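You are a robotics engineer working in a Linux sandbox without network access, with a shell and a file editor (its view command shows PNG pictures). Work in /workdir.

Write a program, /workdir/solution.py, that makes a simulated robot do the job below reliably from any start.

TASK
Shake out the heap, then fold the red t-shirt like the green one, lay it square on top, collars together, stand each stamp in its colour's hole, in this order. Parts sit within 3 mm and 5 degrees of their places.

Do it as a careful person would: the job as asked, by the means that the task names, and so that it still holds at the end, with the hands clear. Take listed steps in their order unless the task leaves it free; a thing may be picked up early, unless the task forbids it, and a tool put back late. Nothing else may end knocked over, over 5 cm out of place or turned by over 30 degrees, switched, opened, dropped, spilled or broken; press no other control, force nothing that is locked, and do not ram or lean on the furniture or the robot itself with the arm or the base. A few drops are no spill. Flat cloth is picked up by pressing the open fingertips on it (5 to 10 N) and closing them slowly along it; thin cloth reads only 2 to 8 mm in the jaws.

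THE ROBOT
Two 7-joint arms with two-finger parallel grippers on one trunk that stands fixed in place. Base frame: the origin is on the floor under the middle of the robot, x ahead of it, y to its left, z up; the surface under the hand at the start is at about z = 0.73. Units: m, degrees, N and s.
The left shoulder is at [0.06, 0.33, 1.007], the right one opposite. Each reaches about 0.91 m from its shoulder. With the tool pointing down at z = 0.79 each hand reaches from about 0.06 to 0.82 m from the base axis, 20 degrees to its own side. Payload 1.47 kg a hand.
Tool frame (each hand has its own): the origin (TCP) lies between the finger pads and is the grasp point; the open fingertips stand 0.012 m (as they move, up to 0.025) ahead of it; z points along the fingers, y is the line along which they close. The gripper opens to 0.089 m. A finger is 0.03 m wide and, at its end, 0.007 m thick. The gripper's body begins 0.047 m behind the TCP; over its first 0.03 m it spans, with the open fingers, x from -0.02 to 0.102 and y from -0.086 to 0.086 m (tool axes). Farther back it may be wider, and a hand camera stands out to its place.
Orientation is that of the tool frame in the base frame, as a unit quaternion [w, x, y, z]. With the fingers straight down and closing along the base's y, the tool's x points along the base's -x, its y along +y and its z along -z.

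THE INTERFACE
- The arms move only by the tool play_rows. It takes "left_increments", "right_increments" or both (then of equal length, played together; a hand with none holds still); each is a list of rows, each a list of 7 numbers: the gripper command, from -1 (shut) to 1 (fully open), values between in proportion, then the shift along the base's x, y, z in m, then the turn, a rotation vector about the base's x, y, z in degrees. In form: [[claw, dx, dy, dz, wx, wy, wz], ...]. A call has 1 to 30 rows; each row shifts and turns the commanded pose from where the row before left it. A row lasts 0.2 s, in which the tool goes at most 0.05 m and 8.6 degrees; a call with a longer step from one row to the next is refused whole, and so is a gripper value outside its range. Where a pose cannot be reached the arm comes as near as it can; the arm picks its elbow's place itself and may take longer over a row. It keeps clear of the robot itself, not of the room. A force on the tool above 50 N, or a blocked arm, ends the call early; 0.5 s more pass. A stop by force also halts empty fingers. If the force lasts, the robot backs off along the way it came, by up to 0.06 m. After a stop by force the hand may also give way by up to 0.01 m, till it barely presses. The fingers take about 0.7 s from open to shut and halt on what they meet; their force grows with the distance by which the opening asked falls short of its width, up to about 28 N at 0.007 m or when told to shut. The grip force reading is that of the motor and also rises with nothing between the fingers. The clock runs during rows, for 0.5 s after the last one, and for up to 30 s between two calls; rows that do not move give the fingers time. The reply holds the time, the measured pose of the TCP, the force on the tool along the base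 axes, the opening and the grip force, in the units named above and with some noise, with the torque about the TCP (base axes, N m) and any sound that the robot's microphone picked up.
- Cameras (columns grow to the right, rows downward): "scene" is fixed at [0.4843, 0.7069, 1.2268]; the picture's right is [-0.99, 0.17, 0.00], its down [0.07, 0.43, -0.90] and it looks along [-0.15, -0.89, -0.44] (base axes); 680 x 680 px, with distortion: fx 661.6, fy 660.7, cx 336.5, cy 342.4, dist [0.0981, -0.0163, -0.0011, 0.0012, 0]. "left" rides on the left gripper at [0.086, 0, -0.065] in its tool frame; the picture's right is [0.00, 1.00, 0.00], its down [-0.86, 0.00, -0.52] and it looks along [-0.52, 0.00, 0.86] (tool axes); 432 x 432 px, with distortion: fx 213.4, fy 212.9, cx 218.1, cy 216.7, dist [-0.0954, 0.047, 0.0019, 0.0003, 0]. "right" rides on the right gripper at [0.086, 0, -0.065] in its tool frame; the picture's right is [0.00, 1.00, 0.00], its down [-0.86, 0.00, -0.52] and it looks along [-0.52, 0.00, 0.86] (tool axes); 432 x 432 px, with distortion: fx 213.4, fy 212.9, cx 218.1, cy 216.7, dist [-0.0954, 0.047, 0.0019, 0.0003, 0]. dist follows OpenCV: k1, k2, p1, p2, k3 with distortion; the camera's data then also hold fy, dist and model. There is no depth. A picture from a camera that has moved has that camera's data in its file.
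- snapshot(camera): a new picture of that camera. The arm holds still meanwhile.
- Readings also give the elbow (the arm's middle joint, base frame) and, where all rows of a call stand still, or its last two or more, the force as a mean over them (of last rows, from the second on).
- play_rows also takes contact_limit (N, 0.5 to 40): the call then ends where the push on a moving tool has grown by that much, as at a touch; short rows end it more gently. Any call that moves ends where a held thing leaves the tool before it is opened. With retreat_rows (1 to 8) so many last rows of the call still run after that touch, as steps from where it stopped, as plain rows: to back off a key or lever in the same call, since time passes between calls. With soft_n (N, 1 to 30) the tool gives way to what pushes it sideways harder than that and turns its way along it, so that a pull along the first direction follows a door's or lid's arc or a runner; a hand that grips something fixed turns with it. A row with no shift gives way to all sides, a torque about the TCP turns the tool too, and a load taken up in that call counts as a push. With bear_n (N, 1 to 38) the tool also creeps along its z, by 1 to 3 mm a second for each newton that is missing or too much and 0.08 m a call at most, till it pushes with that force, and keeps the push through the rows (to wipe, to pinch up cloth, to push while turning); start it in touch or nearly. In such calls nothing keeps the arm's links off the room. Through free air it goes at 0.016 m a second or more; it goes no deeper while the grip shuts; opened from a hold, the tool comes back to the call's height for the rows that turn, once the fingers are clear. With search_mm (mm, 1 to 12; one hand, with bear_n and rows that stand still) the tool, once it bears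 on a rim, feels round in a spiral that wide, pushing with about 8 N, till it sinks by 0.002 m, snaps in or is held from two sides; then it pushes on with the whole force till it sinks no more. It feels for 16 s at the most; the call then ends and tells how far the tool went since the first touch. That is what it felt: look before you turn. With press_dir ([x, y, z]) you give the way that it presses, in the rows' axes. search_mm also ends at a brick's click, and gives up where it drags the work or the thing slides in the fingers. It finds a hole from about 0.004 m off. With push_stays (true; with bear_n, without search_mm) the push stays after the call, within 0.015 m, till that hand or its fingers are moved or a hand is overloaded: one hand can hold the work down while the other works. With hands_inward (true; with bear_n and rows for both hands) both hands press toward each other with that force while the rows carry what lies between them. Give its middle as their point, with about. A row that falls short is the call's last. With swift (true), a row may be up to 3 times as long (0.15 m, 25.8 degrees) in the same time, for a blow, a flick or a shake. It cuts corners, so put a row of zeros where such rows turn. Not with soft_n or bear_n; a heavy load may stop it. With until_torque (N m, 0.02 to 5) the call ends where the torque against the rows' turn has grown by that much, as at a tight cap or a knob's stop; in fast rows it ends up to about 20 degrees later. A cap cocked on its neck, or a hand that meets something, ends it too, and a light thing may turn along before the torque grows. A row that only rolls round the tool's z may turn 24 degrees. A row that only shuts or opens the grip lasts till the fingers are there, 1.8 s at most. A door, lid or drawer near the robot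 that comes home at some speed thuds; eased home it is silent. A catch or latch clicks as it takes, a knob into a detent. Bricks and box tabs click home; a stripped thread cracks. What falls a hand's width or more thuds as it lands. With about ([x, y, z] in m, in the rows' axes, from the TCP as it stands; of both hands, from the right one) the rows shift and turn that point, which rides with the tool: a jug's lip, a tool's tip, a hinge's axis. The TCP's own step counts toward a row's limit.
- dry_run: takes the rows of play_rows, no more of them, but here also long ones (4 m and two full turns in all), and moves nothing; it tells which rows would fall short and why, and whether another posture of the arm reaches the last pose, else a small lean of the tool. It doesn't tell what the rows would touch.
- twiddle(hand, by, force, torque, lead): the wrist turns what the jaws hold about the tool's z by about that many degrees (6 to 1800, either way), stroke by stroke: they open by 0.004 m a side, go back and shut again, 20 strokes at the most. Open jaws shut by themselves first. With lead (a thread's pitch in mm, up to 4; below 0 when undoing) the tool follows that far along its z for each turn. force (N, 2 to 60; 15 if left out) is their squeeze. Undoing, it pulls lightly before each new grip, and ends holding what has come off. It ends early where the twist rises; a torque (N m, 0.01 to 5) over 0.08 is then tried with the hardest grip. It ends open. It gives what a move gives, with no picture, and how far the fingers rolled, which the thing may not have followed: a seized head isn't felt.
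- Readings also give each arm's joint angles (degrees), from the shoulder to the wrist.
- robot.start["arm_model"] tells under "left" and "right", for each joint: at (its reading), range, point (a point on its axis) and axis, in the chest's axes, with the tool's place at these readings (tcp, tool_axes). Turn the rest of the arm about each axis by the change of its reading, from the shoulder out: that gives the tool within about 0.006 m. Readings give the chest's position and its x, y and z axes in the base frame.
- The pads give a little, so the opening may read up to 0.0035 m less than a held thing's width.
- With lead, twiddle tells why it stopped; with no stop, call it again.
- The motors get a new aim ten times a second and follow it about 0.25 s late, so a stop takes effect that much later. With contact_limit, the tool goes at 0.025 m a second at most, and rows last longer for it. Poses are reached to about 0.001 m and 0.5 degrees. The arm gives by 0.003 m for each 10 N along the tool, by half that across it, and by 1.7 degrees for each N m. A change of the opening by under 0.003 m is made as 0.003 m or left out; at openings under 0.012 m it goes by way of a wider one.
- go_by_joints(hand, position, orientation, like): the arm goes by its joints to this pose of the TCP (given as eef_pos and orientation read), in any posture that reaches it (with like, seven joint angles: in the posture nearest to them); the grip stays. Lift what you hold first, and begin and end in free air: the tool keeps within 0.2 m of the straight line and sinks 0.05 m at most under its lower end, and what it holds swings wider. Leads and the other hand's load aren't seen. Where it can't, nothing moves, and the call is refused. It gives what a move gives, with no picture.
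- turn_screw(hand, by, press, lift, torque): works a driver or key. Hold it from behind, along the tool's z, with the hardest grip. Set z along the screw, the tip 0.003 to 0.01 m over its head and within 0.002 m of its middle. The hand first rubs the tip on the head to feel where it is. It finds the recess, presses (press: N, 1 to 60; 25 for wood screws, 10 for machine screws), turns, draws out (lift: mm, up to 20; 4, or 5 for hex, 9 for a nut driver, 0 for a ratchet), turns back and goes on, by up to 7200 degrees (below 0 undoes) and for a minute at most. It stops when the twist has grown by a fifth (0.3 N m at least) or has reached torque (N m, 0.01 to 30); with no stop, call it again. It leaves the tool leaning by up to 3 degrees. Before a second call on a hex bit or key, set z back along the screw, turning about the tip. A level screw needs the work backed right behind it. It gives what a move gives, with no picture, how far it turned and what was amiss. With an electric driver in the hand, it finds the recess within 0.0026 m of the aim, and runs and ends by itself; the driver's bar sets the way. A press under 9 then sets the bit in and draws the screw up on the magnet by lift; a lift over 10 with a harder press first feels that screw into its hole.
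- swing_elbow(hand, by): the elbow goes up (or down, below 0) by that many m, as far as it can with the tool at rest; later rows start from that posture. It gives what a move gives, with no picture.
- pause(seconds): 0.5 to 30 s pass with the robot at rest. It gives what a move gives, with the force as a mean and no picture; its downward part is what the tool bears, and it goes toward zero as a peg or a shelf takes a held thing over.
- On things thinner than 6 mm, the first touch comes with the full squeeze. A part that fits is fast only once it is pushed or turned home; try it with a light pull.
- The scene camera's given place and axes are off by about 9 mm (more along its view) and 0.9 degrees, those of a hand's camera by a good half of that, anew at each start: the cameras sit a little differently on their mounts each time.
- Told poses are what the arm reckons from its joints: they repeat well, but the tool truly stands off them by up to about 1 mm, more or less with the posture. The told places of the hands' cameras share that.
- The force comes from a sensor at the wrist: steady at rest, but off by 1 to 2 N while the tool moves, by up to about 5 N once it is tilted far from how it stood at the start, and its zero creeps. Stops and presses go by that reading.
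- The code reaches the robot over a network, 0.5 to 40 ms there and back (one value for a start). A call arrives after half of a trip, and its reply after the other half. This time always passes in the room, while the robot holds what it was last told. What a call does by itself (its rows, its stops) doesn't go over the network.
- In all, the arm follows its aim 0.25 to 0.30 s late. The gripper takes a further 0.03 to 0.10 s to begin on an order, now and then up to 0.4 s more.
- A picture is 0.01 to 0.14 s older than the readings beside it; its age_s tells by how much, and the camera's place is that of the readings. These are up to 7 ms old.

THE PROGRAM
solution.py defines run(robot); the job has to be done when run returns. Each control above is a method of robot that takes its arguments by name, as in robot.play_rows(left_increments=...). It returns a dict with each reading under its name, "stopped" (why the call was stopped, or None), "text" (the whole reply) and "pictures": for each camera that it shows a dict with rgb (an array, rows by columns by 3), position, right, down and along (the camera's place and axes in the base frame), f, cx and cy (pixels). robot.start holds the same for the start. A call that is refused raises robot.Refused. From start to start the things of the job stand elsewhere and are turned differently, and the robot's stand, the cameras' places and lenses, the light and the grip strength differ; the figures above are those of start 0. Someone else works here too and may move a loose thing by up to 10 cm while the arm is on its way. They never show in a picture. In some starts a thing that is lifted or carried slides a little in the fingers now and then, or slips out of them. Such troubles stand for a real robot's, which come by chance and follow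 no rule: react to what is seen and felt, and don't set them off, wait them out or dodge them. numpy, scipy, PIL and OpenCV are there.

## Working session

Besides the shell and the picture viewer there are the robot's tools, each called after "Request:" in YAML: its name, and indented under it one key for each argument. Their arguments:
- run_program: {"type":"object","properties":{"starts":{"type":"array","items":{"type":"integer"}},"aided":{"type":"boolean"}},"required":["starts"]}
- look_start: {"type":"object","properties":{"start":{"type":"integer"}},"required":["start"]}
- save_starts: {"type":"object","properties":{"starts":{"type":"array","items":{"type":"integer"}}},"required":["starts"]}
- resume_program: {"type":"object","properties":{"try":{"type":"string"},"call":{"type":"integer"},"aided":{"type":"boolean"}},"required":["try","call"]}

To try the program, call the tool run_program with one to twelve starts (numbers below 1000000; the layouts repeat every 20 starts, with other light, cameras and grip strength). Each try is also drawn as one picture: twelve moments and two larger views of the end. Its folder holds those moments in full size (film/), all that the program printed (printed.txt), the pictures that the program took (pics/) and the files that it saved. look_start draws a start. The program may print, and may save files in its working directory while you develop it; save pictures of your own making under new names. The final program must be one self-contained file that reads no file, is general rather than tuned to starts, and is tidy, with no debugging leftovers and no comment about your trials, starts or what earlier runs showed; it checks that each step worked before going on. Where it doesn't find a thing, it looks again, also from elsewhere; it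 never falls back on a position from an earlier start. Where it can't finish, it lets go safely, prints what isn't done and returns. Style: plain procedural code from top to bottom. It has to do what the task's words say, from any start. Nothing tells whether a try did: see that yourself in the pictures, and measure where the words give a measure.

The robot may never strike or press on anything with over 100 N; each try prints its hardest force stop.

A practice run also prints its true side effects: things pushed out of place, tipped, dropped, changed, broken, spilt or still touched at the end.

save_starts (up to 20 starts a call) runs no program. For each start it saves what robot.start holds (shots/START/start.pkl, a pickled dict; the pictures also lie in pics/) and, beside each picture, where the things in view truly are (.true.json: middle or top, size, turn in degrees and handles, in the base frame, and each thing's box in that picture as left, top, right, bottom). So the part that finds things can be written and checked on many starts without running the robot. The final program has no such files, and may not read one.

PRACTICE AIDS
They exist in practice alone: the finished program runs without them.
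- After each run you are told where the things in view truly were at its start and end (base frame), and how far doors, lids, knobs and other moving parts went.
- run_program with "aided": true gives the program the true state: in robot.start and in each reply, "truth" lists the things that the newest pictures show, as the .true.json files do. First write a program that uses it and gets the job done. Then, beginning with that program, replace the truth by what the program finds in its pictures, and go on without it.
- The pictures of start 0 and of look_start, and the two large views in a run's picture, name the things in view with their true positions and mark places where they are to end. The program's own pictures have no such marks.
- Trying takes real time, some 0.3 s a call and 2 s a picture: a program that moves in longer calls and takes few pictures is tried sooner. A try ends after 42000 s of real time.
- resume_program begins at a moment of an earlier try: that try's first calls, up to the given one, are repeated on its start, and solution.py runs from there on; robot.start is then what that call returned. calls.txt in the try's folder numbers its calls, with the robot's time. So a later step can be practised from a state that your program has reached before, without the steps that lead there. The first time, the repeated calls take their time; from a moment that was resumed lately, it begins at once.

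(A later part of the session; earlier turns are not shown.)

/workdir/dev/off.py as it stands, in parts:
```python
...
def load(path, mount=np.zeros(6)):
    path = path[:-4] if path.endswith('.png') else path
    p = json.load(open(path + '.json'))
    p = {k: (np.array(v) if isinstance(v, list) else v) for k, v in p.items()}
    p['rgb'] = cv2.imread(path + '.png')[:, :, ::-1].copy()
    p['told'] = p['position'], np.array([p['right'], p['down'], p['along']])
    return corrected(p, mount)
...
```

```bash
cd /workdir && cat src/f_stamps.py; cat dev/m_full.py dev/film.py dev/wrap.py dev/ids.py dev/build.sh
```

```text
# ---------------------------------------------------------------- the stamps
#
# A stamp is (place, axis): where its middle is, and the direction from its foot to its knob.

PROFILE = np.array([(0.005, 0.0105), (0.038, 0.011), (0.042, 0.009), (0.048, 0.011), (0.053, 0.011), (0.059, 0.0065)])
UP = np.array([0, 0, 1.0])
CARRY_Z = TABLE + 0.13
STANDING_Z = TABLE + 0.052
LYING_Z = TABLE + 0.027


def match_stamp(picture, colour, place, axis):
    """How well a picture shows a stamp with this axis near a place, and just where."""
    z, step, reach = TABLE + (STAMP_HEIGHT / 2 if axis[2] else STAMP_RADIUS), 0.0005, 0.012
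    circle = heading(np.arange(0, 360, 15)) @ np.linalg.svd([axis])[2][1:]
    surface = (PROFILE[:, :1, None] - STAMP_HEIGHT / 2) * axis + PROFILE[:, 1:, None] * circle
    for _ in range(2):
        rays = np.r_[place, z] + surface - picture['place']
        shadow = picture['place'][:2] + rays[..., :2] * (z - picture['place'][2]) / rays[..., 2:]
        low, high = shadow.min((0, 1)) - 0.005, shadow.max((0, 1)) + 0.005
        inside = np.zeros(grid(low, high, step).shape[:2], np.uint8)
        for part in np.round(8 * (np.concatenate([shadow[:-1], shadow[1:]], 1) - low)[..., ::-1] / step).astype(np.int32):
            cv2.fillConvexPoly(inside, cv2.convexHull(part), 1, shift=3)
        outside = cv2.dilate(inside, cv2.getStructuringElement(cv2.MORPH_ELLIPSE, (15, 15))) - inside
        view = dye(picture, grid(low - reach, high + reach, step), z, colour)
        scores = cv2.matchTemplate(np.float32(view), np.float32(inside / inside.sum() - outside / outside.sum()), cv2.TM_CCORR)
        place = place - reach + step * np.argwhere(scores > scores.max() - 0.02).mean(0)
    return scores.max(), place, axis


def stamp_in(picture, colour, around, span):
    """The stamp of a colour that stands or lies near a place; or None."""
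    places = grid(np.array(around) - span, np.array(around) + span, CELL)
    matches = []
    for patch in patches(shows(picture, places, TABLE + 0.02, colour)):
        points = places[patch]
        on_strip = np.all(np.abs(local(tray_pose(), points.mean(0)) - (-0.117, 0)) < (0.015, 0.14))
        if 0.0002 < len(points) * CELL ** 2 < 0.003 and not on_strip:
            line = np.r_[np.linalg.eigh(np.cov(points.T))[1][:, 1], 0]
            matches += [match_stamp(picture, colour, points.mean(0), axis) for axis in (UP, line, -line)]
    best = max(matches, key=lambda match: match[0] + 0.03 * match[2][2], default=(0,))
    note('match', colour, [round(float(m[0]), 2) for m in matches])
    return best[1:] if best[0] > 0.4 else None


def find_stamps(colours):
    """The stamps of these colours that are on the table."""
    found = {}
    for shift in ((0, 0), (0, 0.14), (0.08, -0.08), (-0.2, 0.3), (0.12, 0.3)):
        picture = look('right', beside_tray() + shift, TABLE, 0.42)
        for colour in colours if picture else ():
            found[colour] = found.get(colour) or stamp_in(picture, colour, beside_tray() + shift, 0.25)
        if all(map(found.get, colours)):
            break
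    for colour, stamp in found.items():
        picture = stamp and not stamp[1][2] and look('right', stamp[0], TABLE, 0.2)
        found[colour] = picture and stamp_in(picture, colour, stamp[0], 0.06) or stamp
    return {colour: stamp for colour, stamp in found.items() if stamp}


def in_its_hole(picture, colour):
    """Tells whether a hole shows its ring's colour, and about as brightly."""
    places = state['rings'][colour] + np.array([0.003, 0.006, 0.016])[:, None, None] * heading(np.arange(0, 360, 20))
    brightness = np.median(colours_at(picture, places, STRIP_Z).max(-1), 1)
    return shows(picture, places[:2], STRIP_Z, colour).mean() > 0.5 and brightness[0] > 0.7 * brightness[2]


def sight_in():
    """Takes out what is left of the right camera's offset, from a ring as seen from two opposite sides."""
    hole, row = state['rings']['yellow'], tray_pose()[2]
    ways = [from_home('right', at(hole, CARRY_Z - 0.02, yaw), at(yaw=yaw + turn)) for yaw in (row, row + 180) for turn in (-180, 180)]
    room, plan = best_plan({'right': ways})
    sightings = []
    if room > 0 and begin_plan(plan):
        for s in plan['right'][0][1:]:
            picture = go({'right': s}, {'rows': 2}) and snapshot('right')
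            sightings.append(ring_near(picture, hole) if picture else None)
        note('sight in', room, sightings)
        if all(seen is not None for seen in sightings):
            state['mount']['right'][:3] += picture['axes'] @ np.r_[(sightings[0] - sightings[1]) / 2, 0]
    go_home('right')


def crowding(place, yaw, half_width, obstacles):
    """The cost of how near the open fingers come to other things."""
    beyond = np.abs(local((*place, yaw), obstacles)) - (half_width, 0.017)
    return 3 * max(0.012 - length(np.maximum(beyond, 0)).min(initial=1), 0)


def stamp_way(place, low, yaw, tilt, width, goal, goal_low, goal_yaw, goal_tilt):
    """Home, in sight of the stamp, over it, at it, up again, round the tray's corner, over the goal and at the goal."""
    goal_yaw = yaw + wrap(goal_yaw - yaw)
    start, end = local(tray_pose(), np.array([place, goal]))
    corner, beside = placed(tray_pose(), [(min(start[0], -0.19), min(start[1], 0.23)), (min(end[0], -0.19), end[1])])
    sight = at(place - 0.04 * (tilt > -20) * heading(yaw), STANDING_Z + 0.055, yaw, min(tilt, 0) * heading(yaw), width)
    return from_home('right', sight, at(place, lean=tilt * heading(yaw)), at(z=low), at(z=CARRY_Z), at(corner),
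                     at(beside, None, goal_yaw, goal_tilt * heading(goal_yaw)), at(goal), at(z=goal_low))


def take_stamp(colour, stamp, ways, costs):
    """Grips a stamp and carries it over the goal of the best of the ways; gives that way, or None."""
    tried = np.array([s[3] for s in state['grips'] if length(s[:2] - stamp[0]) < 0.02])
    costs = [cost + 2e-5 * abs(way[-1, 3] - way[0, 3]) + 0.01 * np.sum(np.abs(wrap(way[0, 3] - tried)) < 25) for way, cost in zip(ways, costs)]
    room, plan = best_plan({'right': ways}, {'right': costs})
    way = plan['right'][0][1:]
    state['grips'].append(way[2].copy())
    note('stamp', colour, stamp, room, way[1], way[-1], plan['right'][1].round())
    if room < -0.01 or not begin_plan(plan) or not go({'right': at(way[0, :2], CARRY_Z + 0.03, None, way[0, 4:6], way[0, 6])}, {'right': way[0]}, {'rows': 2}):
        return None
    seen = stamp_in(snapshot('right'), colour, stamp[0], 0.06)
    note('close look', seen)
    if seen is None or length(seen[0] - stamp[0]) > 0.012 or abs(seen[1] @ stamp[1]) < 0.97:
        return None
    way[1:4, :2] += seen[0] - stamp[0]
    if go({'right': way[1]}) and go({'right': way[2], 'step': 0.02}, contact_limit=5) and go({'right': at(width=0)}):
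        carry = [{'right': np.r_[s[:6], 0], 'step': 0.035} for s in way[3:-1]]
        if abs(reading('right', 'width') - 2 * STAMP_RADIUS) < 0.005 or abs(reading('right', 'width') - STAMP_HEIGHT) < 0.005:
            if go(*carry, {'rows': 2}) and holding('right'):
                return way
    if holding('right'):
        put_back(way)
    return None


def lower_stamp(z):
    """Lowers the held stamp till it touches; gives how far over the expected height the hand then is."""
    go({'right': at(z=z + 0.03)})
    go({'right': at(z=z - 0.008), 'step': 0.005}, contact_limit=3)
    return reading('right', 'eef_pos')[2] - z


def release_stamp():
    go({'right': at(width=reading('right', 'width') + 0.016), 'rows': 3}, {'rows': 2}, {'right': at(z=CARRY_Z), 'step': 0.03})


def put_back(way):
    if state['aim']['right'][2] > STANDING_Z + 0.002:
        back = way[3:-1][:1 + np.argmin(length(way[3:-1, :2] - state['aim']['right'][:2]))][::-1]
        if go({'right': at(z=CARRY_Z)}, *[{'right': np.r_[s[:6], 0], 'step': 0.035} for s in back]):
            lower_stamp(way[2, 2])
    release_stamp()


def free_place():
    return placed(tray_pose(), (-0.27, 0.14))


def raise_stamp(colour, stamp, obstacles):
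    """Brings a fallen stamp a step on: to the free table with its knob toward the arm, and there upright."""
    place, line = stamp[0], angle(stamp[1])
    free = free_place()
    inward_yaw = angle(shoulder('right')[:2] - free) + 25
    if length(place - free) < 0.06 and abs(wrap(line - inward_yaw)) < 30:
        goals = [(placed(tray_pose(), spot), line + turn) for spot in ((-0.27, 0.06), (-0.35, 0.07), (-0.23, -0.02)) for turn in range(-150, 180, 30)]
        ways = [stamp_way(place + 0.011 * heading(line), LYING_Z, line, -60, 0.04, goal, TABLE + 0.039, yaw, 30) for goal, yaw in goals]
        costs = [max(0.13 - length(obstacles - goal).min(initial=1), 0) for goal, _ in goals]
    else:
        obstacles = np.r_[obstacles, placed(tray_pose(), along(0.145 * np.array([(1, 1), (1, -1), (-1, -1), (-1, 1), (1, 1)])))]
        grips = [(place + shift * heading(line + turn), line + turn, width, tilt) for turn, width in ((0, 0.036), (180, 0.036), (90, 0.072), (-90, 0.072))
                 for shift in (0, -0.008, 0.008) for tilt in (0, -15, 15)]
        ways = [stamp_way(spot, LYING_Z + 2e-4 * abs(tilt), yaw, tilt, width, free, LYING_Z, yaw - line + inward_yaw, tilt) for spot, yaw, width, tilt in grips]
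        costs = [crowding(spot, yaw, width / 2 + 0.015, obstacles) + 0.2 * width + 0.3 * length(spot - place) + 2e-4 * abs(tilt) for spot, yaw, width, tilt in grips]
    way = take_stamp(colour, stamp, ways, costs)
    if way is not None:
        note('set down', lower_stamp(way[-1, 2]))
        release_stamp()
    return way is not None


def seat_stamp(colour, stamp, obstacles):
    """Stands an upright stamp in its hole; tells whether it went straight in."""
    hole, row = state['rings'][colour], tray_pose()[2]
    grips = [(yaw, tilt, end) for yaw in range(0, 360, 15) for tilt in (0, -12, 12, -24, 24) for end in (row, row + 180)]
    ways = [stamp_way(stamp[0], STANDING_Z, yaw, tilt, 0.044, hole, STANDING_Z + 0.004, end, tilt) for yaw, tilt, end in grips]
    way = take_stamp(colour, stamp, ways, [crowding(stamp[0], yaw, 0.036, obstacles) + 3e-5 * tilt ** 2 for yaw, tilt, _ in grips])
    if way is None:
        return False
    picture = snapshot('right')
    seen = ring_near(picture, hole)
    note('hole', hole, seen)
    if seen is None or shows(picture, seen + 0.016 * heading(np.arange(0, 360, 20))[None], STRIP_Z, colour).mean() < 0.5:
        put_back(way)
        return False
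    state['rings'] = {name: ring + seen - hole for name, ring in state['rings'].items()}
    go({'right': at(seen, way[-1, 2] + 0.03)}, {'rows': 2})
    note('off', reading('right', 'eef_pos')[:2] - seen)
    go({'right': at(2 * seen - reading('right', 'eef_pos')[:2])})
    over = lower_stamp(way[-1, 2])
    note('depth', over)
    straight_in = over < 0.004
    if not straight_in:
        search = {'search_mm': 6} if over > 0.016 else {}
        call('play_rows', right_increments=[[-1, 0, 0, 0, 0, 0, 0]] * 6, bear_n=8, press_dir=[0, 0, -1], **search)
        state['aim']['right'] = measured('right', state['aim']['right'])
        over = reading('right', 'eef_pos')[2] - way[-1, 2]
        note('depth', over)
    if over > 0.008:
        put_back(way)
    else:
        release_stamp()
    return straight_in


def stand_stamps():
    """Stands the stamps in their holes, from the near end of the row on; gives the colours that are still out."""
    missing, failures = COLOURS[::-1], []
    for attempt in range(24):
        picture = find_tray()
        if picture is None:
            break
        missing = [colour for colour in COLOURS[::-1] if not in_its_hole(picture, colour)]
        stamps = find_stamps(missing) if missing else {}
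        note('stamps', missing, stamps)
        if not stamps:
            break
        if attempt == 0:
            sight_in()
        rank = {colour: failures.count(colour) // 2 + (0 if axis[2] else 0.1 + length(place - free_place())) for colour, (place, axis) in stamps.items()}
        for colour in sorted(rank, key=rank.get):
            stamp = stamps.pop(colour)
            circle = STAMP_RADIUS * heading(np.arange(0, 360, 30))
            obstacles = np.reshape([place + shift * axis[:2] + circle for place, axis in stamps.values() for shift in (-0.017, 0.017)], (-1, 2))
            done = seat_stamp(colour, stamp, obstacles) if stamp[1][2] else raise_stamp(colour, stamp, obstacles)
            go_home('right')
            if not done:
                failures.append(colour)
            if not done or not stamp[1][2]:
                break
    return missing
LANES = [0, 1, 2, 3, 5, 6, 7, 8, 9, 10, 13, 18]
def job(robot):
    k = which(robot)
    i = LANES.index(k) if k in LANES else k
    P.update(way='FC'[i % 2], calm=(0, 1, 2)[i // 2 % 3], bite=(0.036, 0.046)[i // 6 % 2], attempts=10)
    note('P', P)
    if get_ready(robot):
        done = fold_shirt()
        print('shirt', done)
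        if done:
            print('missing', stand_stamps())
def run(robot):
    guarded(job, robot)
def peek(tag, *cameras):
    for camera in cameras or ('scene',):
        note('PEEK', tag)
        state['robot'].snapshot(camera=camera)
_let_go, _go, _shake, _carry, _see, _pile = let_go, go, shake, carry_to_pile, see_shirt, see_pile
def let_go(onward):
    peek('held')
    _let_go(onward)
def shake(hands):
    done = _shake(hands)
    peek('hang')
    return done
def go(*legs, **options):
    if state.get('film') and len(legs) > 4 and all(holding(h) for h in HANDS):
        cuts = [0] + [c for c in state['film'] if c < len(legs)] + [len(legs)]
        for a, b in zip(cuts, cuts[1:]):
            if not _go(*legs[a:b], **options):
                return False
            if b < len(legs):
                peek('way', 'scene', 'left')
        return True
    return _go(*legs, **options)
def carry_to_pile(*a):
    state['film'] = (6,)
    done = _carry(*a)
    state['film'] = None
    return done
def truth():
    t = state['robot'].truth.get('red t-shirt')
    note('TRUE', t and {k: v for k, v in t.items() if k not in ('name', 'box')})
def see_shirt():
    shirt = _see()
    note('SEEN', 'shirt'); truth()
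    return shirt
def see_pile(tint):
    pile = _pile(tint)
    note('SEEN', tint); truth()
    return pile
# ================= development only
import pickle as _pickle
np.set_printoptions(precision=4, suppress=True, linewidth=250)
def note(*a):
    with open('log.txt', 'a') as f:
        print('  *', *[round(v, 4) if isinstance(v, float) else v for v in a], file=f)
class Logged:
    def __init__(s, robot):
        s.robot, s.start, s.Refused, s.n, s.t, s.truth = robot, robot.start, robot.Refused, 0, robot.start.get('t', 0), {}
        s.keep(robot.start)
        note('began', time.time())
    def keep(s, r):
        for th in r.get('truth', []):
            s.truth[th['name']] = th
    def __getattr__(s, name):
        def f(**kw):
            t = time.time()
            try:
                r = getattr(s.robot, name)(**kw)
            except s.Refused as e:
                note('REFUSED', name, e); raise
            s.n += 1
            s.keep(r)
            with open('calls.pkl', 'ab') as o:
                _pickle.dump((name, kw, {k: v for k, v in r.items() if k != 'pictures'}, {k: state.get(k) for k in ('mount', 'white', 'wall', 'rings')}), o)
            with open('log.txt', 'a') as o:
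                if 't' in r:
                    n = max([len(v) for k, v in kw.items() if k.endswith('increments')] + [0])
                    print('#%d %s n=%d t=%.1f dt=%.1f real=%.0f' % (s.n, name, n, r['t'], r['t'] - s.t, time.time() - t),
                          *[f"| {h[0]} {np.array(r[h+'_eef_pos'])} w={r[h+'_width']} F={r[h+'_force']} J={np.round(r[h+'_joint angles']).astype(int).tolist()}"
                            for h in HANDS if kw.get('hand') == h or h + '_increments' in kw], file=o)
                    s.t = r['t']
                    for line in r['text'].split('\n'):
                        if not line.startswith(('t:', 'left_', 'right_', 'chest', 'left joints allow', 'right joints allow')):
                            print('   >', line, file=o)
                else:
                    print('#%d SNAP %s' % (s.n, kw.get('camera')), file=o)
            return r
        return f
def guarded(job, robot):
    import traceback
    robot = Logged(robot)
    try:
        job(robot)
    except Exception:
        note('CRASH', traceback.format_exc()); print('CRASH', traceback.format_exc()[-300:])
    note('ended', time.time())
IDS = {0: [0.3886, 0.0458, 1.0585, 0.3454, -0.3074, 0.9993], 1: [0.389, 0.043, 1.0975, 0.3915, -0.2467, 1.0209], 2: [0.3879, 0.0538, 1.0764, 0.3965, -0.3292, 1.0828], 3: [0.3856, 0.0679, 1.095, 0.4252, -0.3401, 1.0687], 4: [0.4532, 0.0911, 1.0097, 0.4329, -0.3128, 1.0463], 5: [0.3885, 0.0482, 1.0696, 0.3614, -0.3307, 1.0962], 6: [0.3895, 0.0411, 1.0727, 0.4519, -0.364, 1.0583], 7: [0.4598, 0.0507, 1.0012, 0.3957, -0.2399, 1.0878], 8: [0.4965, 0.0817, 0.989, 0.4352, -0.3103, 1.0589], 9: [0.4596, 0.0535, 1.0159, 0.4474, -0.4115, 1.0535], 10: [0.4573, 0.0714, 1.0444, 0.3926, -0.2449, 1.0711], 11: [0.3881, 0.0495, 1.0962, 0.4063, -0.3463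, 1.0261], 12: [0.3902, 0.0356, 1.0975, 0.4439, -0.3675, 0.9922], 13: [0.4546, -0.0864, 1.0095, 0.3798, -0.5429, 1.0961], 14: [0.462, 0.0205, 1.097, 0.411, -0.3662, 1.0807], 15: [0.4436, 0.1321, 1.015, 0.4038, -0.2278, 1.0848], 16: [0.4513, 0.1027, 1.0211, 0.4144, -0.3021, 1.0583], 17: [0.4627, 0.0111, 1.0053, 0.3567, -0.3656, 1.0957], 18: [0.3899, 0.0323, 1.0977, 0.3737, -0.2731, 1.0704], 19: [0.3848, 0.0726, 1.0887, 0.377, -0.2687, 1.0864]}
def which(robot):
    v = np.array(list(robot.start['left_eef_pos']) + list(robot.start['right_eef_pos']))
    return min(IDS, key=lambda k: np.linalg.norm(v - IDS[k]))
#!/bin/bash
# build.sh main.py : development build
cd /workdir; cat src/*.py dev/wrap.py "$@" > solution.py; python3 -m py_compile solution.py
```

```bash
cd /workdir && cat dev/cfake.py dev/off.py dev/crep.py; cat tmp/c14.py tmp/c15.py tmp/c16.py tmp/c17.py tmp/c8.py tmp/c2.py
```

```text
"""Kinematic robot + a crude one-layer cloth + flat-shaded pictures: for code paths only."""
import sys; sys.path.insert(0, '/workdir/dev')
import off
from kfake import *
from scipy.spatial import Delaunay
WHITE = np.array([200., 195, 185])
def paint(t, v=0.55): return tuple(float(x) for x in np.array(dict(zip(COLOURS, TINTS), wood=WOOD, white=np.ones(3) / 3)[t]) * 3 * WHITE * v)
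class CFake(KFake):
    def __init__(s, k, seed=0, flat=None):
        super().__init__(k)
        s.dy = -0.2 * (k == 13); rng = np.random.default_rng(seed)
        rim = along(np.r_[OUTLINE, OUTLINE[:1]], 0.02); poly = OUTLINE.astype(np.float32)
        G = grid((-0.24, 0.0), (0.25, 0.44), 0.02).reshape(-1, 2)
        G = G[[cv2.pointPolygonTest(poly, tuple(map(float, p)), True) > 0.011 for p in G]]
        s.uv = np.r_[rim, G]; T = Delaunay(s.uv + rng.normal(0, 1e-5, s.uv.shape)).simplices
        s.T = T[[cv2.pointPolygonTest(poly, tuple(map(float, p)), True) > 0.0005 for p in s.uv[T].mean(1)]]
        E = np.unique(np.sort(np.r_[s.T[:, :2], s.T[:, 1:], s.T[:, ::2]], 1), axis=0)
        n = len(s.uv); s.E = E; s.L = length(s.uv[E[:, 0]] - s.uv[E[:, 1]])
        D = np.zeros((len(E), n)); D[np.arange(len(E)), E[:, 0]] = 1; D[np.arange(len(E)), E[:, 1]] = -1
        import scipy.sparse as sp
        s.k = 150.; s.Dt = sp.csr_matrix(D.T); s.A = np.eye(n) + s.k * D.T @ D
        s.pins = {}; s.factor()
        if flat is not None:
            s.x = np.c_[placed(flat, s.uv), np.full(n, TABLE)]
        else:
            p = s.uv - (0, 0.2)
            for _ in range(3):
                d = heading(rng.uniform(0, 360)); c = np.median(p @ d); p = p - 2 * np.maximum(p @ d - c - 0.02, 0)[:, None] * d
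            s.x = np.c_[p - p.mean(0) + (0.42, 0.155 + s.dy), np.full(n, TABLE)]
        s.v = np.zeros((n, 3)); s.awake = 0; s.cost = 0; s.film = []; s.prev = {}
    def factor(s):
        s.idx = np.concatenate([p[0] for p in s.pins.values()] + [np.zeros(0, int)]).astype(int)
        A = s.A.copy(); A[s.idx, s.idx] += 3000; s.inv = np.linalg.inv(A).astype(np.float32)
    def force(s, h): return 0
    def width(s, h): return s.w[h] if s.w[h] > 0.005 else 0.004 * (h in s.pins)
    def row(s, kw):
        for h in HANDS:
            if s.w[h] < 0.005 and s.prev.get(h, (0, 0, 1))[2] >= 0.005:
                q = s.R[h].inv().apply(s.x - s.p[h])
                idx = np.where((np.abs(q[:, 0]) < 0.017) & (np.abs(q[:, 1]) < 0.019) & (q[:, 2] < 0.04) & (q[:, 2] > 0))[0]
                if len(idx): s.pins[h] = idx, q[idx] * (1, 0.9, 1); s.factor()
            if s.w[h] > 0.005 and h in s.pins: del s.pins[h]; s.factor()
        now = {h: s.R[h].apply(q) + s.p[h] for h, (i, q) in s.pins.items()}
        s.awake = 6 if s.pins else s.awake - 1
        if s.awake > 0:
            s.cost += 0.2; goal = np.concatenate(list(now.values()) + [np.zeros((0, 3))]); was = s.x[s.idx].copy(); N = 12; dt = 0.2 / N
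            for i in range(N):
                y = s.x + dt * s.v * 0.95 + (0, 0, -9.8 * dt * dt); x = y.copy(); tgt = was + (goal - was) * (i + 1) / N; f = np.zeros_like(x)
                for it in range(8):
                    d = x[s.E[:, 0]] - x[s.E[:, 1]]; l = length(d) + 1e-9
                    b = y + f + s.k * (s.Dt @ (d * (s.L / l)[:, None])); b[s.idx] += 3000 * tgt
                    x = s.x + s.inv @ (b - s.A @ s.x - np.bincount(s.idx, minlength=len(x))[:, None] * 3000 * s.x).astype(np.float32)
                    f[:, 2] = np.maximum(f[:, 2] + (TABLE - x[:, 2]) * 1.0, 0)
                    t = f[:, :2] - (x - s.x)[:, :2]; f[:, :2] = t * np.minimum(1, 0.6 * f[:, 2] / (length(t) + 1e-12))[:, None]
                x[:, 2] = np.maximum(x[:, 2], TABLE)
                s.v = (x - s.x) / dt; s.x = x
        else: s.v *= 0
        s.prev = {h: (0, 0, s.w[h]) for h in HANDS}
        if kw.get('contact_limit') and len(s.pins) == 2:
            m = [s.uv[s.pins[h][0]].mean(0) for h in HANDS]
            if length(now['left'].mean(0) - now['right'].mean(0)) > length(m[0] - m[1]): return 'touch'
    def snapshot(s, camera):
        p = s.camera(camera); p['place'] = p['position']; p['axes'] = np.array([p['right'], p['down'], p['along']])
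        im = np.zeros((432, 432, 3), np.uint8); im[:] = paint('wood')
        def fill(xy, z, col):
            px = project(p, xy, z)
            if px.min() > -2000: cv2.fillPoly(im, [np.round(px * 16).astype(np.int32)], col, cv2.LINE_AA, 4)
        box = lambda c, a, b: along(np.array(c) + np.array([(-a, -b), (a, -b), (a, b), (-a, b), (-a, -b)]), 0.02)
        disc = lambda c, r: np.array(c) + r * heading(np.arange(0, 360, 10))
        fill(box((0.367, -0.128 + s.dy), 0.145, 0.025), STRIP_Z, paint('white', 1))
        for i, c in enumerate(COLOURS): fill(disc((0.482 - 0.0462 * i, -0.128 + s.dy), 0.02), STRIP_Z, paint(c))
        fill(box((0.367, -0.268 + s.dy), 0.108, 0.088), STRIP_Z - 0.004, paint('green')); fill(disc((0.325, -0.268 + s.dy), 0.04), STRIP_Z, paint('white', 1))
        X = s.x[s.T]; U = s.uv[s.T]
        cr = lambda a: (a[:, 1, 0] - a[:, 0, 0]) * (a[:, 2, 1] - a[:, 0, 1]) - (a[:, 1, 1] - a[:, 0, 1]) * (a[:, 2, 0] - a[:, 0, 0])
        front = cr(X) * cr(U) < 0; flake = front & (length(U.mean(1) - (0, 0.26)) < 0.045)
        for i in np.argsort(flake): fill(X[i, :, :2], X[i, :, 2] + 0.004, paint('white', 1) if flake[i] else paint('red', 0.5 if front[i] else 0.35))
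        for side in (1, -1):
            c = np.array([(a, side * (s.w[camera] / 2 + b), c) for a in (-0.015, 0.015) for b in (0, 0.012) for c in (-0.03, 0.018)])
            c = s.R[camera].apply(c) + s.p[camera]; px = project(p, c[:, :2], c[:, 2]); px = px[px.min(1) > -2000]
            if len(px) > 2: cv2.fillConvexPoly(im, cv2.convexHull(px.astype(np.int32)), (25, 25, 25))
        p['rgb'] = im
        if s.p[camera][2] > 1.0: s.film.append(im[..., ::-1].copy())
        return dict(pictures={camera: p})
def start(k, seed=0, flat=None):
    r = CFake(k, seed, flat); st = r.start
    state.clear()
    state.update(robot=r, reply=r.reply(), model=st['arm_model'], chest=np.array(st['chest position']), mount={h: np.zeros(6) for h in HANDS},
                 white={h: WHITE for h in HANDS}, wall=-0.484 + r.dy, began=time.time(), grips=[],
                 rings={c: np.array((0.482 - 0.0462 * i, -0.128 + r.dy)) for i, c in enumerate(COLOURS)})
    state['aim'] = {h: measured(h, at(yaw=0, width=WIDE)) for h in HANDS}
    for h in HANDS:
        room, plan = best_plan({h: [from_home(h, at(HOME[h][:2], HOME[h][2], 180, (0, 0), WIDE))]}); begin_plan(plan)
    return r
def verbose(*a):
    print(*[round(v, 4) if isinstance(v, float) else v for v in a], flush=True)
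if __name__ == '__main__':
    k, seed = int(sys.argv[1]), int(sys.argv[2])
    show = ('SHIRT', 'STEP', 'FOLDED', 'PILE', 'LAID', 'stretched', 'option', 'REFIT')
    off.note = lambda *a: verbose(*(a[:3] if a[0] == 'option' else a)) if a[0] in show else None
    flat = [float(v) for v in sys.argv[3:]] or None
    P.update(eval(os.environ.get('P', '{}')))
    r = start(k, seed, flat); t = time.time()
    da = off.spreading_step
    def cheat(shirt, step, side):
        ok = da(shirt, step, side)
        if ok and step in ('side', 'hem', 'shoulders'):
            x = r.x[:, :2] - r.x[:, :2].mean(0); fits = []
            for m in (1, -1):
                u = (r.uv - r.uv.mean(0)) * (m, 1)
                th = np.degrees(np.arctan2((u[:, 0] * x[:, 1] - u[:, 1] * x[:, 0]).sum(), (u * x).sum())) + 90
                fits.append(placed((*r.x[:, :2].mean(0), th), u))
            r.x[:, :2] = min(fits, key=lambda f: length(f - r.x[:, :2]).mean())
        return ok
    off.spreading_step = cheat
    try: fold_shirt()
    finally:
        print('cloth s', round(r.cost), 'robot s', round(r.r['t']), 'real', round(time.time() - t), 'worst', np.min(r.worst, 0)[:3], np.max(r.worst, 0)[3])
        sheet([r.film[i:i + 7] for i in range(0, len(r.film), 7)], '/workdir/tmp/f%d.png' % seed, 260)
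"""Offline access to the program's functions and to saved pictures."""
import sys, glob, json, pickle, os
sys.path.insert(0, '/workdir/dev')
import numpy as np, cv2
np.set_printoptions(precision=4, suppress=True, linewidth=220)
def note(*a, **k): pass
for _f in sorted(glob.glob('/workdir/src/*.py')):
    exec(compile(open(_f).read(), _f, 'exec'))
from sheet import sheet
def load(path, mount=np.zeros(6)):
    path = path[:-4] if path.endswith('.png') else path
    p = json.load(open(path + '.json'))
    p = {k: (np.array(v) if isinstance(v, list) else v) for k, v in p.items()}
    p['rgb'] = cv2.imread(path + '.png')[:, :, ::-1].copy()
    p['told'] = p['position'], np.array([p['right'], p['down'], p['along']])
    return corrected(p, mount)
def bgr(rgb, gain=None):
    gain = gain or 130 / max(np.percentile(rgb.max(-1), 70), 1)
    return np.clip(rgb[..., ::-1] * gain, 0, 255).astype(np.uint8).copy()
def calls(d):
    f = open(d + '/calls.pkl', 'rb'); out = []
    while True:
        try: out.append(pickle.load(f))
        except EOFError: return out
def shots(d):
    """{call number: picture as the program had it (with 'truth')}"""
    cs = calls(d); files = [f for f in sorted(glob.glob(d + '/pics/*.png'), key=lambda f: int(os.path.basename(f).split('_')[0])) if '/000_' not in f]
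    out = {}
    snaps = [(i + 1, c) for i, c in enumerate(cs) if c[0] == 'snapshot']
    for (n, c), f in zip(snaps, files):
        cam = c[1]['camera']; st = c[3]
        p = load(f, st['mount'].get(cam, np.zeros(6))); p['white'] = (st['white'] or {}).get(cam); p['cam'] = cam
        p['truth'] = {t['name']: t for t in c[2].get('truth', [])}; p['rings'] = st['rings']
        out[n] = p
    return out
def use_model(k):
    st = pickle.load(open(f'/workdir/shots/{k % 20}/start.pkl', 'rb'))
    state.update(reply=st, model=st['arm_model'], chest=np.array(st['chest position']), wall=-0.48 - 0.2 * (k % 20 == 13))
    state['aim'] = {h: measured(h, at(yaw=0, width=WIDE)) for h in HANDS}
    return st
"""Sheet of the shirt as seen after each step: crep.py RUN size first last lanes..."""
import sys, re; sys.path.insert(0,'/workdir/dev')
from off import *
def events(d):
    out, last, step, tag = [], None, 'heap', None
    for line in open(d + '/log.txt'):
        m = re.match(r'#(\d+) SNAP (\w+)', line)
        if m:
            last = int(m[1])
            if tag: out.append((last, 'peek ' + tag + ' ' + m[2])); tag = None
        elif '* PEEK' in line: tag = line.split()[2]
        elif '* STEP' in line: w = line.split(); step = w[2] + ('' if w[3] == 'True' else ' X')
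        elif '* SEEN' in line: out.append((last, 'seen ' + line.split()[2] + ' ' + step)); step = '?'
    return out
def topview(p, label, centre, half=0.33, z=0.734, res=0.0015, marks=True):
    lo, hi = np.array(centre) - half, np.array(centre) + half
    im = bgr(colours_at(p, grid(lo, hi, res), z))[::-1, ::-1].copy()
    pix = lambda q: np.round(np.c_[(hi[1] - q[:, 1]) / res, (hi[0] - q[:, 0]) / res]).astype(np.int32)
    t = p['truth'].get('red t-shirt')
    if t and marks and 'own_corners' in t:
        for q, c in zip(pix(np.array(t['own_corners'] + [t['neck']])), [(255, 255, 0)] * 2 + [(0, 255, 0)] * 2 + [(255, 0, 0)]): cv2.circle(im, tuple(q), 4, c, -1)
        label += ' %.0f%%' % (100 * t['lies_open'])
    cv2.putText(im, label, (3, 24), 0, 0.85, (0, 255, 255), 2)
    return im, pix
if __name__ == '__main__':
    run, size, a, b = sys.argv[1], *map(int, sys.argv[2:5]); rows = []
    for k in sys.argv[5:]:
        d = f'runs/{run}_start{k}'; S = shots(d); ev = [e for e in events(d) if e[1].startswith('seen shirt')]
        rows.append([topview(S[n], f'{k}#{n} ' + lab[11:], (0.49, 0.27 - 0.15 * (int(k) % 20 == 13)), 0.36)[0] for n, lab in ev[a:b]])
    sheet(rows, 'tmp/a.png', size)
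"""Feasibility of half fold and carry for ideal strips."""
import sys; sys.path.insert(0,'/workdir/dev'); sys.path.insert(0,'/workdir/tmp')
import off, cfake, c8
from off import *
def ideal(pose,corners):
    rim=placed(pose,along(np.r_[corners,corners[:1]],0.002)); return dict(rim=rim,cloth=rim,print=rim)
W=0.09
STRIP=np.array([(W,0),(W,0.419),(0.052,0.44),(0,0.425),(-0.052,0.44),(-W,0.419),(-W,0)])
PACKET=np.array([(W,0),(W,0.205),(0.052,0.226),(0,0.21),(-0.052,0.226),(-W,0.205),(-W,0)])
last={}
def h2(shirt, options, goal, hang=0, stretch=0.0, shaken=None, **planning):
    plans=[]
    _bp=off.best_plan
    def bp(w,c):
        r,p=_bp(w,c); plans.append((r,p)); return r,p
    off.best_plan=bp; cloth_plan(options,**planning); off.best_plan=_bp
    r,p=max(plans,key=lambda e:e[0]); last.update(room=r,plan=p,goal=goal)
    return True
off.handle=h2; off.note=lambda *a:None
if __name__=='__main__':
  K=int(sys.argv[1]); cfake.start(K)
  for pose in ((0.535,0.425,257),(0.56,0.44,257),(0.62,0.41,243),(0.65,0.395,244),(0.575,0.42,250)):
    pose=np.array(pose)-(0.015,0.2*(K==13),0); off.fold_in_half(ideal(pose,STRIP),pose[2]); print(pose,'half',round(last['room'],3),[last['plan'][h][0][3,4:6].round() for h in HANDS]); len(sys.argv)>2 and c8.explain(last['plan'])
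    fold=np.r_[last['goal']+0.105*heading(pose[2]),pose[2]+180]
    for way in 'FC':
        P['way']=way; off.carry_to_pile(ideal(fold,PACKET),pose[2],np.array([0.367,-0.268-0.2*(K==13),0])); print('  carry',way,round(last['room'],3),[last['plan'][h][0][3,4:6].round() for h in HANDS]); len(sys.argv)>2 and c8.explain(last['plan'])
import sys; sys.path.insert(0,'/workdir/tmp')
from c14 import *
cfake.start(0)
rooms=[]
off.note=lambda *a: rooms.append(round(float(a[1]),3)) if a[0]=='option' else None
P.update(eval(os.environ.get('P','{}')))
d=lambda: ' '.join('%s yaw %d lean %d J%s'%(h[0],last['plan'][h][0][3,3]%360,length(last['plan'][h][0][3,4:6]),last['plan'][h][1].round().astype(int)[[0,1,2,6]].tolist()) for h in HANDS)
for th in eval(sys.argv[1]):
  for c in ((0.47,0.225),(0.51,0.215),(0.55,0.205)):
    pose=np.r_[c-0.22*heading(th),th]; rooms.clear(); off.fold_in_half(ideal(pose,STRIP),pose[2]); print(th,c,'half',rooms,d())
    fold=np.r_[last['goal']+0.105*heading(pose[2]),pose[2]+180]
    rooms.clear(); off.carry_to_pile(ideal(fold,PACKET),pose[2],np.array([0.367,-0.268,0])); print('        carry',rooms,d())
"""Strip, packet and pile for lanes: c16.py RUN size lanes"""
import sys; sys.path.insert(0,'/workdir/dev')
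from crep import *
run=sys.argv[1]; size=int(sys.argv[2]); rows=[[],[],[]]
for k in sys.argv[3:]:
    d=f'runs/{run}_start{k}'; S=shots(d); ev=events(d)
    for row,start in zip(rows,('seen shirt fold','seen shirt half','seen red')):
        m=[n for n,lab in ev if lab.startswith(start)]
        if not m: row.append(np.zeros((9,9,3),np.uint8)); continue
        m=m[-1]; c=np.array(S[m]['truth']['red t-shirt']['centre'][:2]); red='red' in start
        if red: c=np.array(S[m]['truth']['folded green t-shirt']['centre'][:2])
        row.append(topview(S[m],f'{k}#{m}',c,0.25 if 'fold' in start else 0.18,0.766 if red else 0.742,0.001 if 'fold' in start else 0.0008)[0])
sheet(rows,'tmp/a.png',size)
"""Model clearance between the arms at the actual readings."""
import sys; sys.path.insert(0,'/workdir/dev')
from crep import *
rows=[]
for run in sys.argv[1:]:
  for d in sorted(glob.glob('runs/%s_start*'%run)):
    if not os.path.exists(d+'/calls.pkl'): continue
    k=int(d.split('start')[1]); use_model(k)
    for n,(name,kw,r,st) in enumerate(calls(d)):
        if 'left_joint angles' not in r: continue
        B={h:arm_balls(h,np.array([r[h+'_joint angles']],float))[0][0] for h in HANDS}
        D=length(B['left'][:,None]-B['right'][None])-BALL_RADII-BALL_RADII[:,None]
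        F=np.array(r['left_force']); G=np.array(r['right_force'])
        i,j=np.unravel_index(D.argmin(),D.shape)
        if D.min()<0.016 or min(length(F[:2]),length(G[:2]))>6: rows.append((D.min(),run,k,n+1,i,j,length(F[:2]),length(G[:2]),r['left_joint angles'],r['right_joint angles']))
for r in sorted(rows)[:60]: print('%.3f %s %d#%d balls %d %d F %.1f %.1f'%r[:8],np.round(r[8]).astype(int).tolist(),np.round(r[9]).astype(int).tolist())
print([ '%.3f %s %d#%d %d %d F %.1f'%r[:7] for r in sorted(rows)[60:] if r[6]>6])
"""What limits a planned step."""
import sys; sys.path.insert(0,'/workdir/dev')
import off
from crep import *
import cfake
def explain(plan):
    for hand,(way,joints) in plan.items():
        j=joints[None].copy(); rows=[]
        for i,(a,b) in enumerate(zip(way,way[1:])):
            worst=np.ones(8)
            for s in np.linspace(a,b,13)[1:]:
                for _ in range(2): j=step_toward(hand,j,s[None])
                tcp,axes,points,d=arm_pose(hand,j); balls,_=arm_balls(hand,j); top,elbow,wrist=points[:,1],points[:,3],points[:,5]
                low,high=np.array(state['model'][hand]['range']).T
                t=[(balls[...,1]-BALL_RADII).min()-state['wall'],0.5*(elbow[0,1]-state['wall']-ELBOW_TO_WALL),(length(balls[...,:2])-BALL_RADII).min(),(length(balls[:,9:,:2]-shoulder(hand)[:2])-BALL_RADII[9:]).min()-0.06,0.002*np.minimum(j-low,high-j).min(),0.655-length(wrist-top)[0],-length(tcp[0]-s[:3])+0.02,1]
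                worst=np.minimum(worst,t)
            k=np.argmin(worst)
            if worst[k]<0.015: print('   ',hand,i+1,['wall','elbow','trunk','shoulder','joint','reach','track'][k],round(worst[k],3),'track',round(0.02-worst[6],3),b.round(3)[:6],j[0].round())
def handle(shirt, options, goal, hang=0, stretch=0.0, shaken=None, **planning):
    plan, holds = cloth_plan(options, **planning)
    if plan: explain(plan)
    return plan and True
off.handle=handle
off.note=lambda *a: print('  room',round(float(a[1]),3)) if a[0]=='option' else None
if __name__=='__main__':
    data=pickle.load(open('tmp/states%s.pkl'%sys.argv[1],'rb'))
    for spec in sys.argv[2:]:
        kn,step,side=spec.split(':'); k,n=map(int,kn.split('#'))
        e=[e for e in data if (e['k'],e['n'])==(k,n)][0]; cfake.start(k); state['rings']=e['p']['rings']
        print(spec); spreading_step(survey(e['shirt']),step,int(side))
import sys; sys.path.insert(0,'/workdir/dev')
from crep import *
import pickle, os
data=[]
for d in sorted(glob.glob('runs/%s_start*'%sys.argv[1]),key=lambda d:int(d.split('start')[1])):
    if not os.path.exists(d+"/calls.pkl"): continue
    k=int(d.split("start")[1]); S=shots(d); last=None
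    for n,lab in events(d):
        if not lab.startswith('seen shirt') or lab.endswith('X'): continue
        p=S[n]; t=p['truth']['red t-shirt']
        sh=garment(p,t['centre'][:2],0.734,'red')
        data.append(dict(k=k,n=n,lab=lab[11:],shirt=sh,t=t,p=p))
pickle.dump(data,open('tmp/states%s.pkl'%sys.argv[1],'wb')); print(len(data))
```

```bash
cd /workdir && python3 tmp/c16.py 013 260 0 3 6 7 8 9 18 && ls runs | tail -15 && ls runs/013_start0 && cat runs/013_start0/printed.txt | head -40
```

```text
012_start21
012_start24
012_start33
013_start0
013_start1
013_start10
013_start13
013_start18
013_start2
013_start3
013_start5
013_start6
013_start7
013_start8
013_start9
calls.pkl
calls.txt
film
film.png
log.txt
pics
printed.txt
solution.py
shirt True
missing []
```

View /workdir/tmp/a.png

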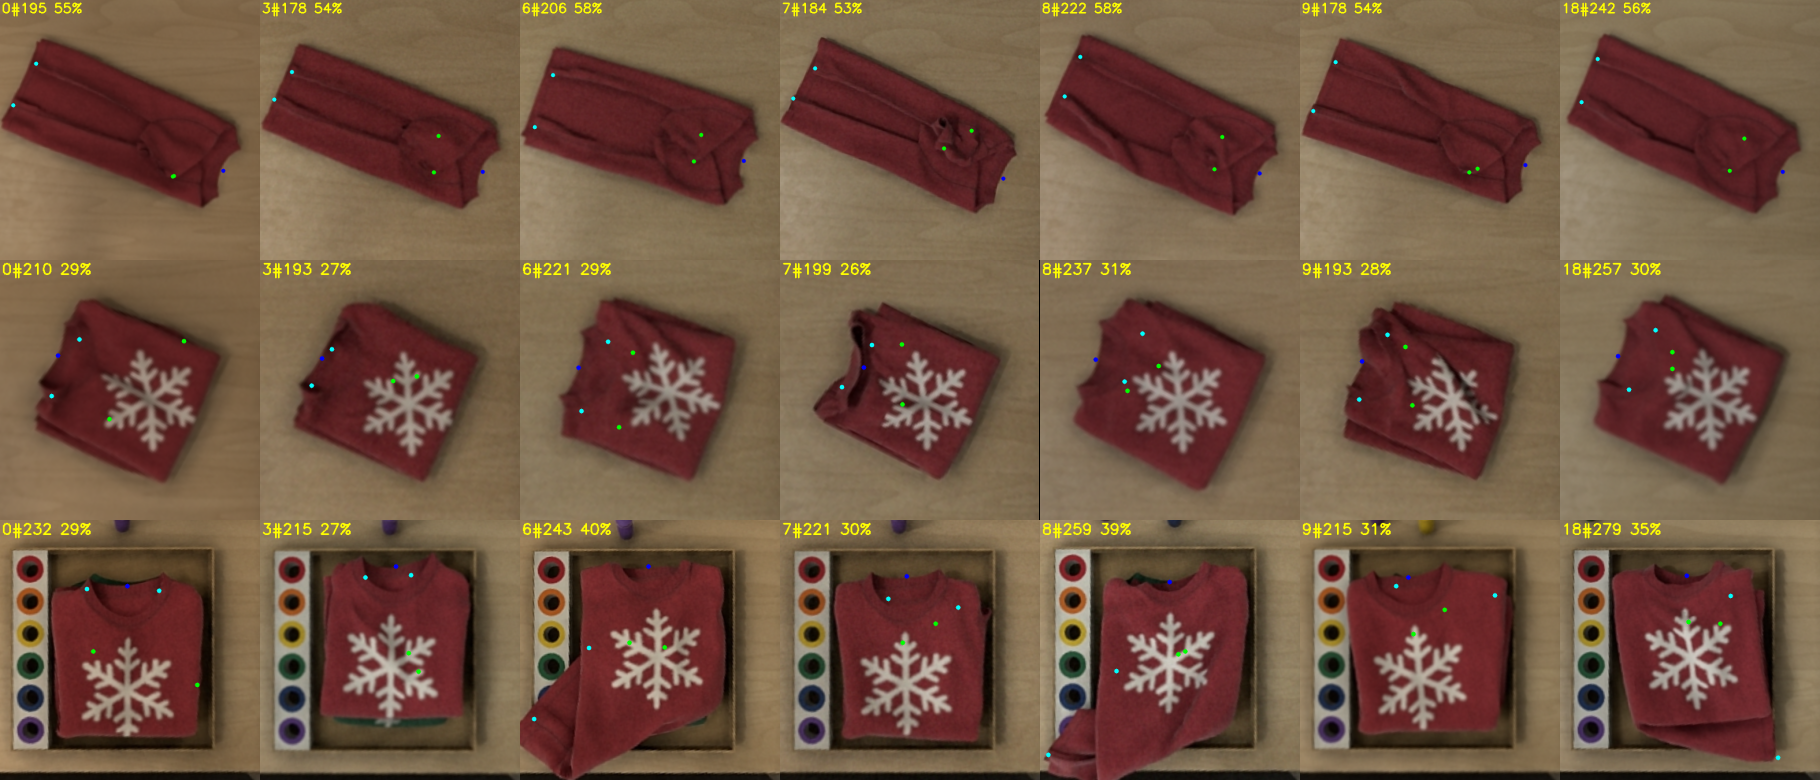

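```bash
cd /workdir && for k in 0 3 7 9; do grep -A3 "SEEN red" runs/013_start$k/log.txt | cut -c1-900; done; python3 - <<'E'
import json,glob
f=sorted(glob.glob('shots/0/pics/*.true.json'))
for t in json.load(open(f[-1])) if isinstance(json.load(open(f[-1])),list) else json.load(open(f[-1])).items(): print(t)
E
```

```text
  * SEEN red
  * TRUE {'centre': [0.349, -0.266, 0.766], 'corners': [[0.249, -0.171, 0.765], [0.252, -0.358, 0.77], [0.453, -0.36, 0.76], [0.453, -0.165, 0.753]], 'top_z': 0.787, 'own_corners': [[0.452, -0.208, 0.764], [0.449, -0.308, 0.765], [0.319, -0.361, 0.761], [0.365, -0.217, 0.763]], 'lies_open': 0.29, 'neck': [0.456, -0.264, 0.762]}
  * LAID True (array([ 0.3583, -0.2642,  0.6987]), array([0.2125, 0.2283]))
  * look right [ 0.3671 -0.1276] 0.049 [  0.3118  -0.1641   1.089  213.4078  12.5216   8.2589   0.0888] [  87.   33. -106.   92.   32.   97.  -51.]
  * SEEN red
  * TRUE {'centre': [0.373, -0.275, 0.769], 'corners': [[0.281, -0.175, 0.771], [0.282, -0.364, 0.765], [0.469, -0.367, 0.766], [0.468, -0.175, 0.756]], 'top_z': 0.795, 'own_corners': [[0.468, -0.234, 0.767], [0.471, -0.297, 0.768], [0.337, -0.307, 0.771], [0.363, -0.294, 0.768]], 'lies_open': 0.27, 'neck': [0.483, -0.276, 0.759]}
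  * LAID True (array([ 0.3873, -0.2778, -1.4502]), array([0.2082, 0.23  ]))
  * look right [ 0.3671 -0.1277] 0.049 [  0.3117  -0.1641   1.089  213.3923  12.5238   8.2555   0.0888] [  87.   33. -106.   92.   32.   97.  -51.]
  * SEEN red
  * TRUE {'centre': [0.351, -0.272, 0.767], 'corners': [[0.255, -0.176, 0.776], [0.247, -0.358, 0.767], [0.46, -0.358, 0.767], [0.454, -0.168, 0.767]], 'top_z': 0.787, 'own_corners': [[0.438, -0.238, 0.766], [0.426, -0.334, 0.769], [0.377, -0.258, 0.769], [0.404, -0.303, 0.77]], 'lies_open': 0.3, 'neck': [0.469, -0.263, 0.756]}
  * LAID True (array([ 0.3591, -0.2688, -1.6135]), array([0.2203, 0.2376]))
  * look right [ 0.3668 -0.1265] 0.0489 [  0.3115  -0.1632   1.089  213.546   12.5016   8.2891   0.0888] [  87.   33. -106.   92.   32.   97.  -51.]
  * SEEN red
  * TRUE {'centre': [0.36, -0.267, 0.767], 'corners': [[0.257, -0.17, 0.767], [0.261, -0.362, 0.765], [0.456, -0.371, 0.778], [0.453, -0.158, 0.77]], 'top_z': 0.788, 'own_corners': [[0.456, -0.221, 0.763], [0.443, -0.358, 0.761], [0.423, -0.288, 0.76], [0.389, -0.245, 0.76]], 'lies_open': 0.31, 'neck': [0.468, -0.238, 0.758]}
  * LAID True (array([ 0.3693, -0.2689,  2.1211]), array([0.2317, 0.2361]))
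  * look right [ 0.3661 -0.1285] 0.049 [  0.3108  -0.165    1.089  213.3635  12.528    8.2492   0.0888] [  87.   33. -106.   92.   32.   97.  -51.]
('time_s', 0.0)
('things', [{'name': 'red t-shirt', 'centre': [0.429, 0.168, 0.758], 'corners': [[0.328, 0.217, 0.741], [0.348, 0.072, 0.737], [0.523, 0.135, 0.768], [0.53, 0.232, 0.742]], 'top_z': 0.803, 'own_corners': [[0.465, 0.223, 0.732], [0.373, 0.222, 0.732], [0.338, 0.201, 0.731], [0.52, 0.186, 0.731]], 'lies_open': 0.2, 'neck': [0.379, 0.08, 0.732], 'box': [182, 432, 399, 583]}, {'name': 'red peg stamp', 'centre': [0.68, -0.219, 0.758], 'size': [0.022, 0.022, 0.056], 'yaw': -70.0, 'tilt': 0, 'foot_top_z': [0.73, 0.786], 'box': [88, 331, 109, 369]}, {'name': 'orange peg stamp', 'centre': [0.627, -0.098, 0.758], 'size': [0.022, 0.022, 0.056], 'yaw': -68.0, 'tilt': 0, 'foot_top_z': [0.73, 0.786], 'box': [116, 366, 138, 408]}, {'name': 'yellow peg stamp', 'centre': [0.665, -0.285, 0.758], 'size': [0.022, 0.022, 0.056], 'yaw': -101.0, 'tilt': 0, 'foot_top_z': [0.73, 0.786], 'box': [105, 313, 124, 348]}, {'name': 'green peg stamp', 'centre': [0.601, -0.187, 0.758], 'size': [0.022, 0.022, 0.056], 'yaw': -107.0, 'tilt': 0, 'foot_top_z': [0.73, 0.786], 'box': [142, 337, 161, 374]}, {'name': 'blue peg stamp', 'centre': [0.586, -0.362, 0.758], 'size': [0.022, 0.022, 0.056], 'yaw': -116.0, 'tilt': 0, 'foot_top_z': [0.73, 0.786], 'box': [160, 292, 177, 325]}, {'name': 'purple peg stamp', 'centre': [0.552, -0.259, 0.758], 'size': [0.022, 0.022, 0.056], 'yaw': -94.0, 'tilt': 0, 'foot_top_z': [0.73, 0.786], 'box': [178, 315, 195, 350]}, {'name': 'folded green t-shirt', 'centre': [0.367, -0.268, 0.744], 'size': [0.189, 0.229, 0.021], 'yaw': -91.0, 'tilt': 0, 'foot_top_z': [0.734, 0.755], 'box': [234, 303, 372, 361]}, {'name': 'gift tray',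 'centre': [0.367, -0.245, 0.742], 'size': [0.29, 0.29, 0.024], 'yaw': -90.0, 'tilt': 0, 'foot_top_z': [0.73, 0.754], 'box': [212, 292, 413, 397]}])
```

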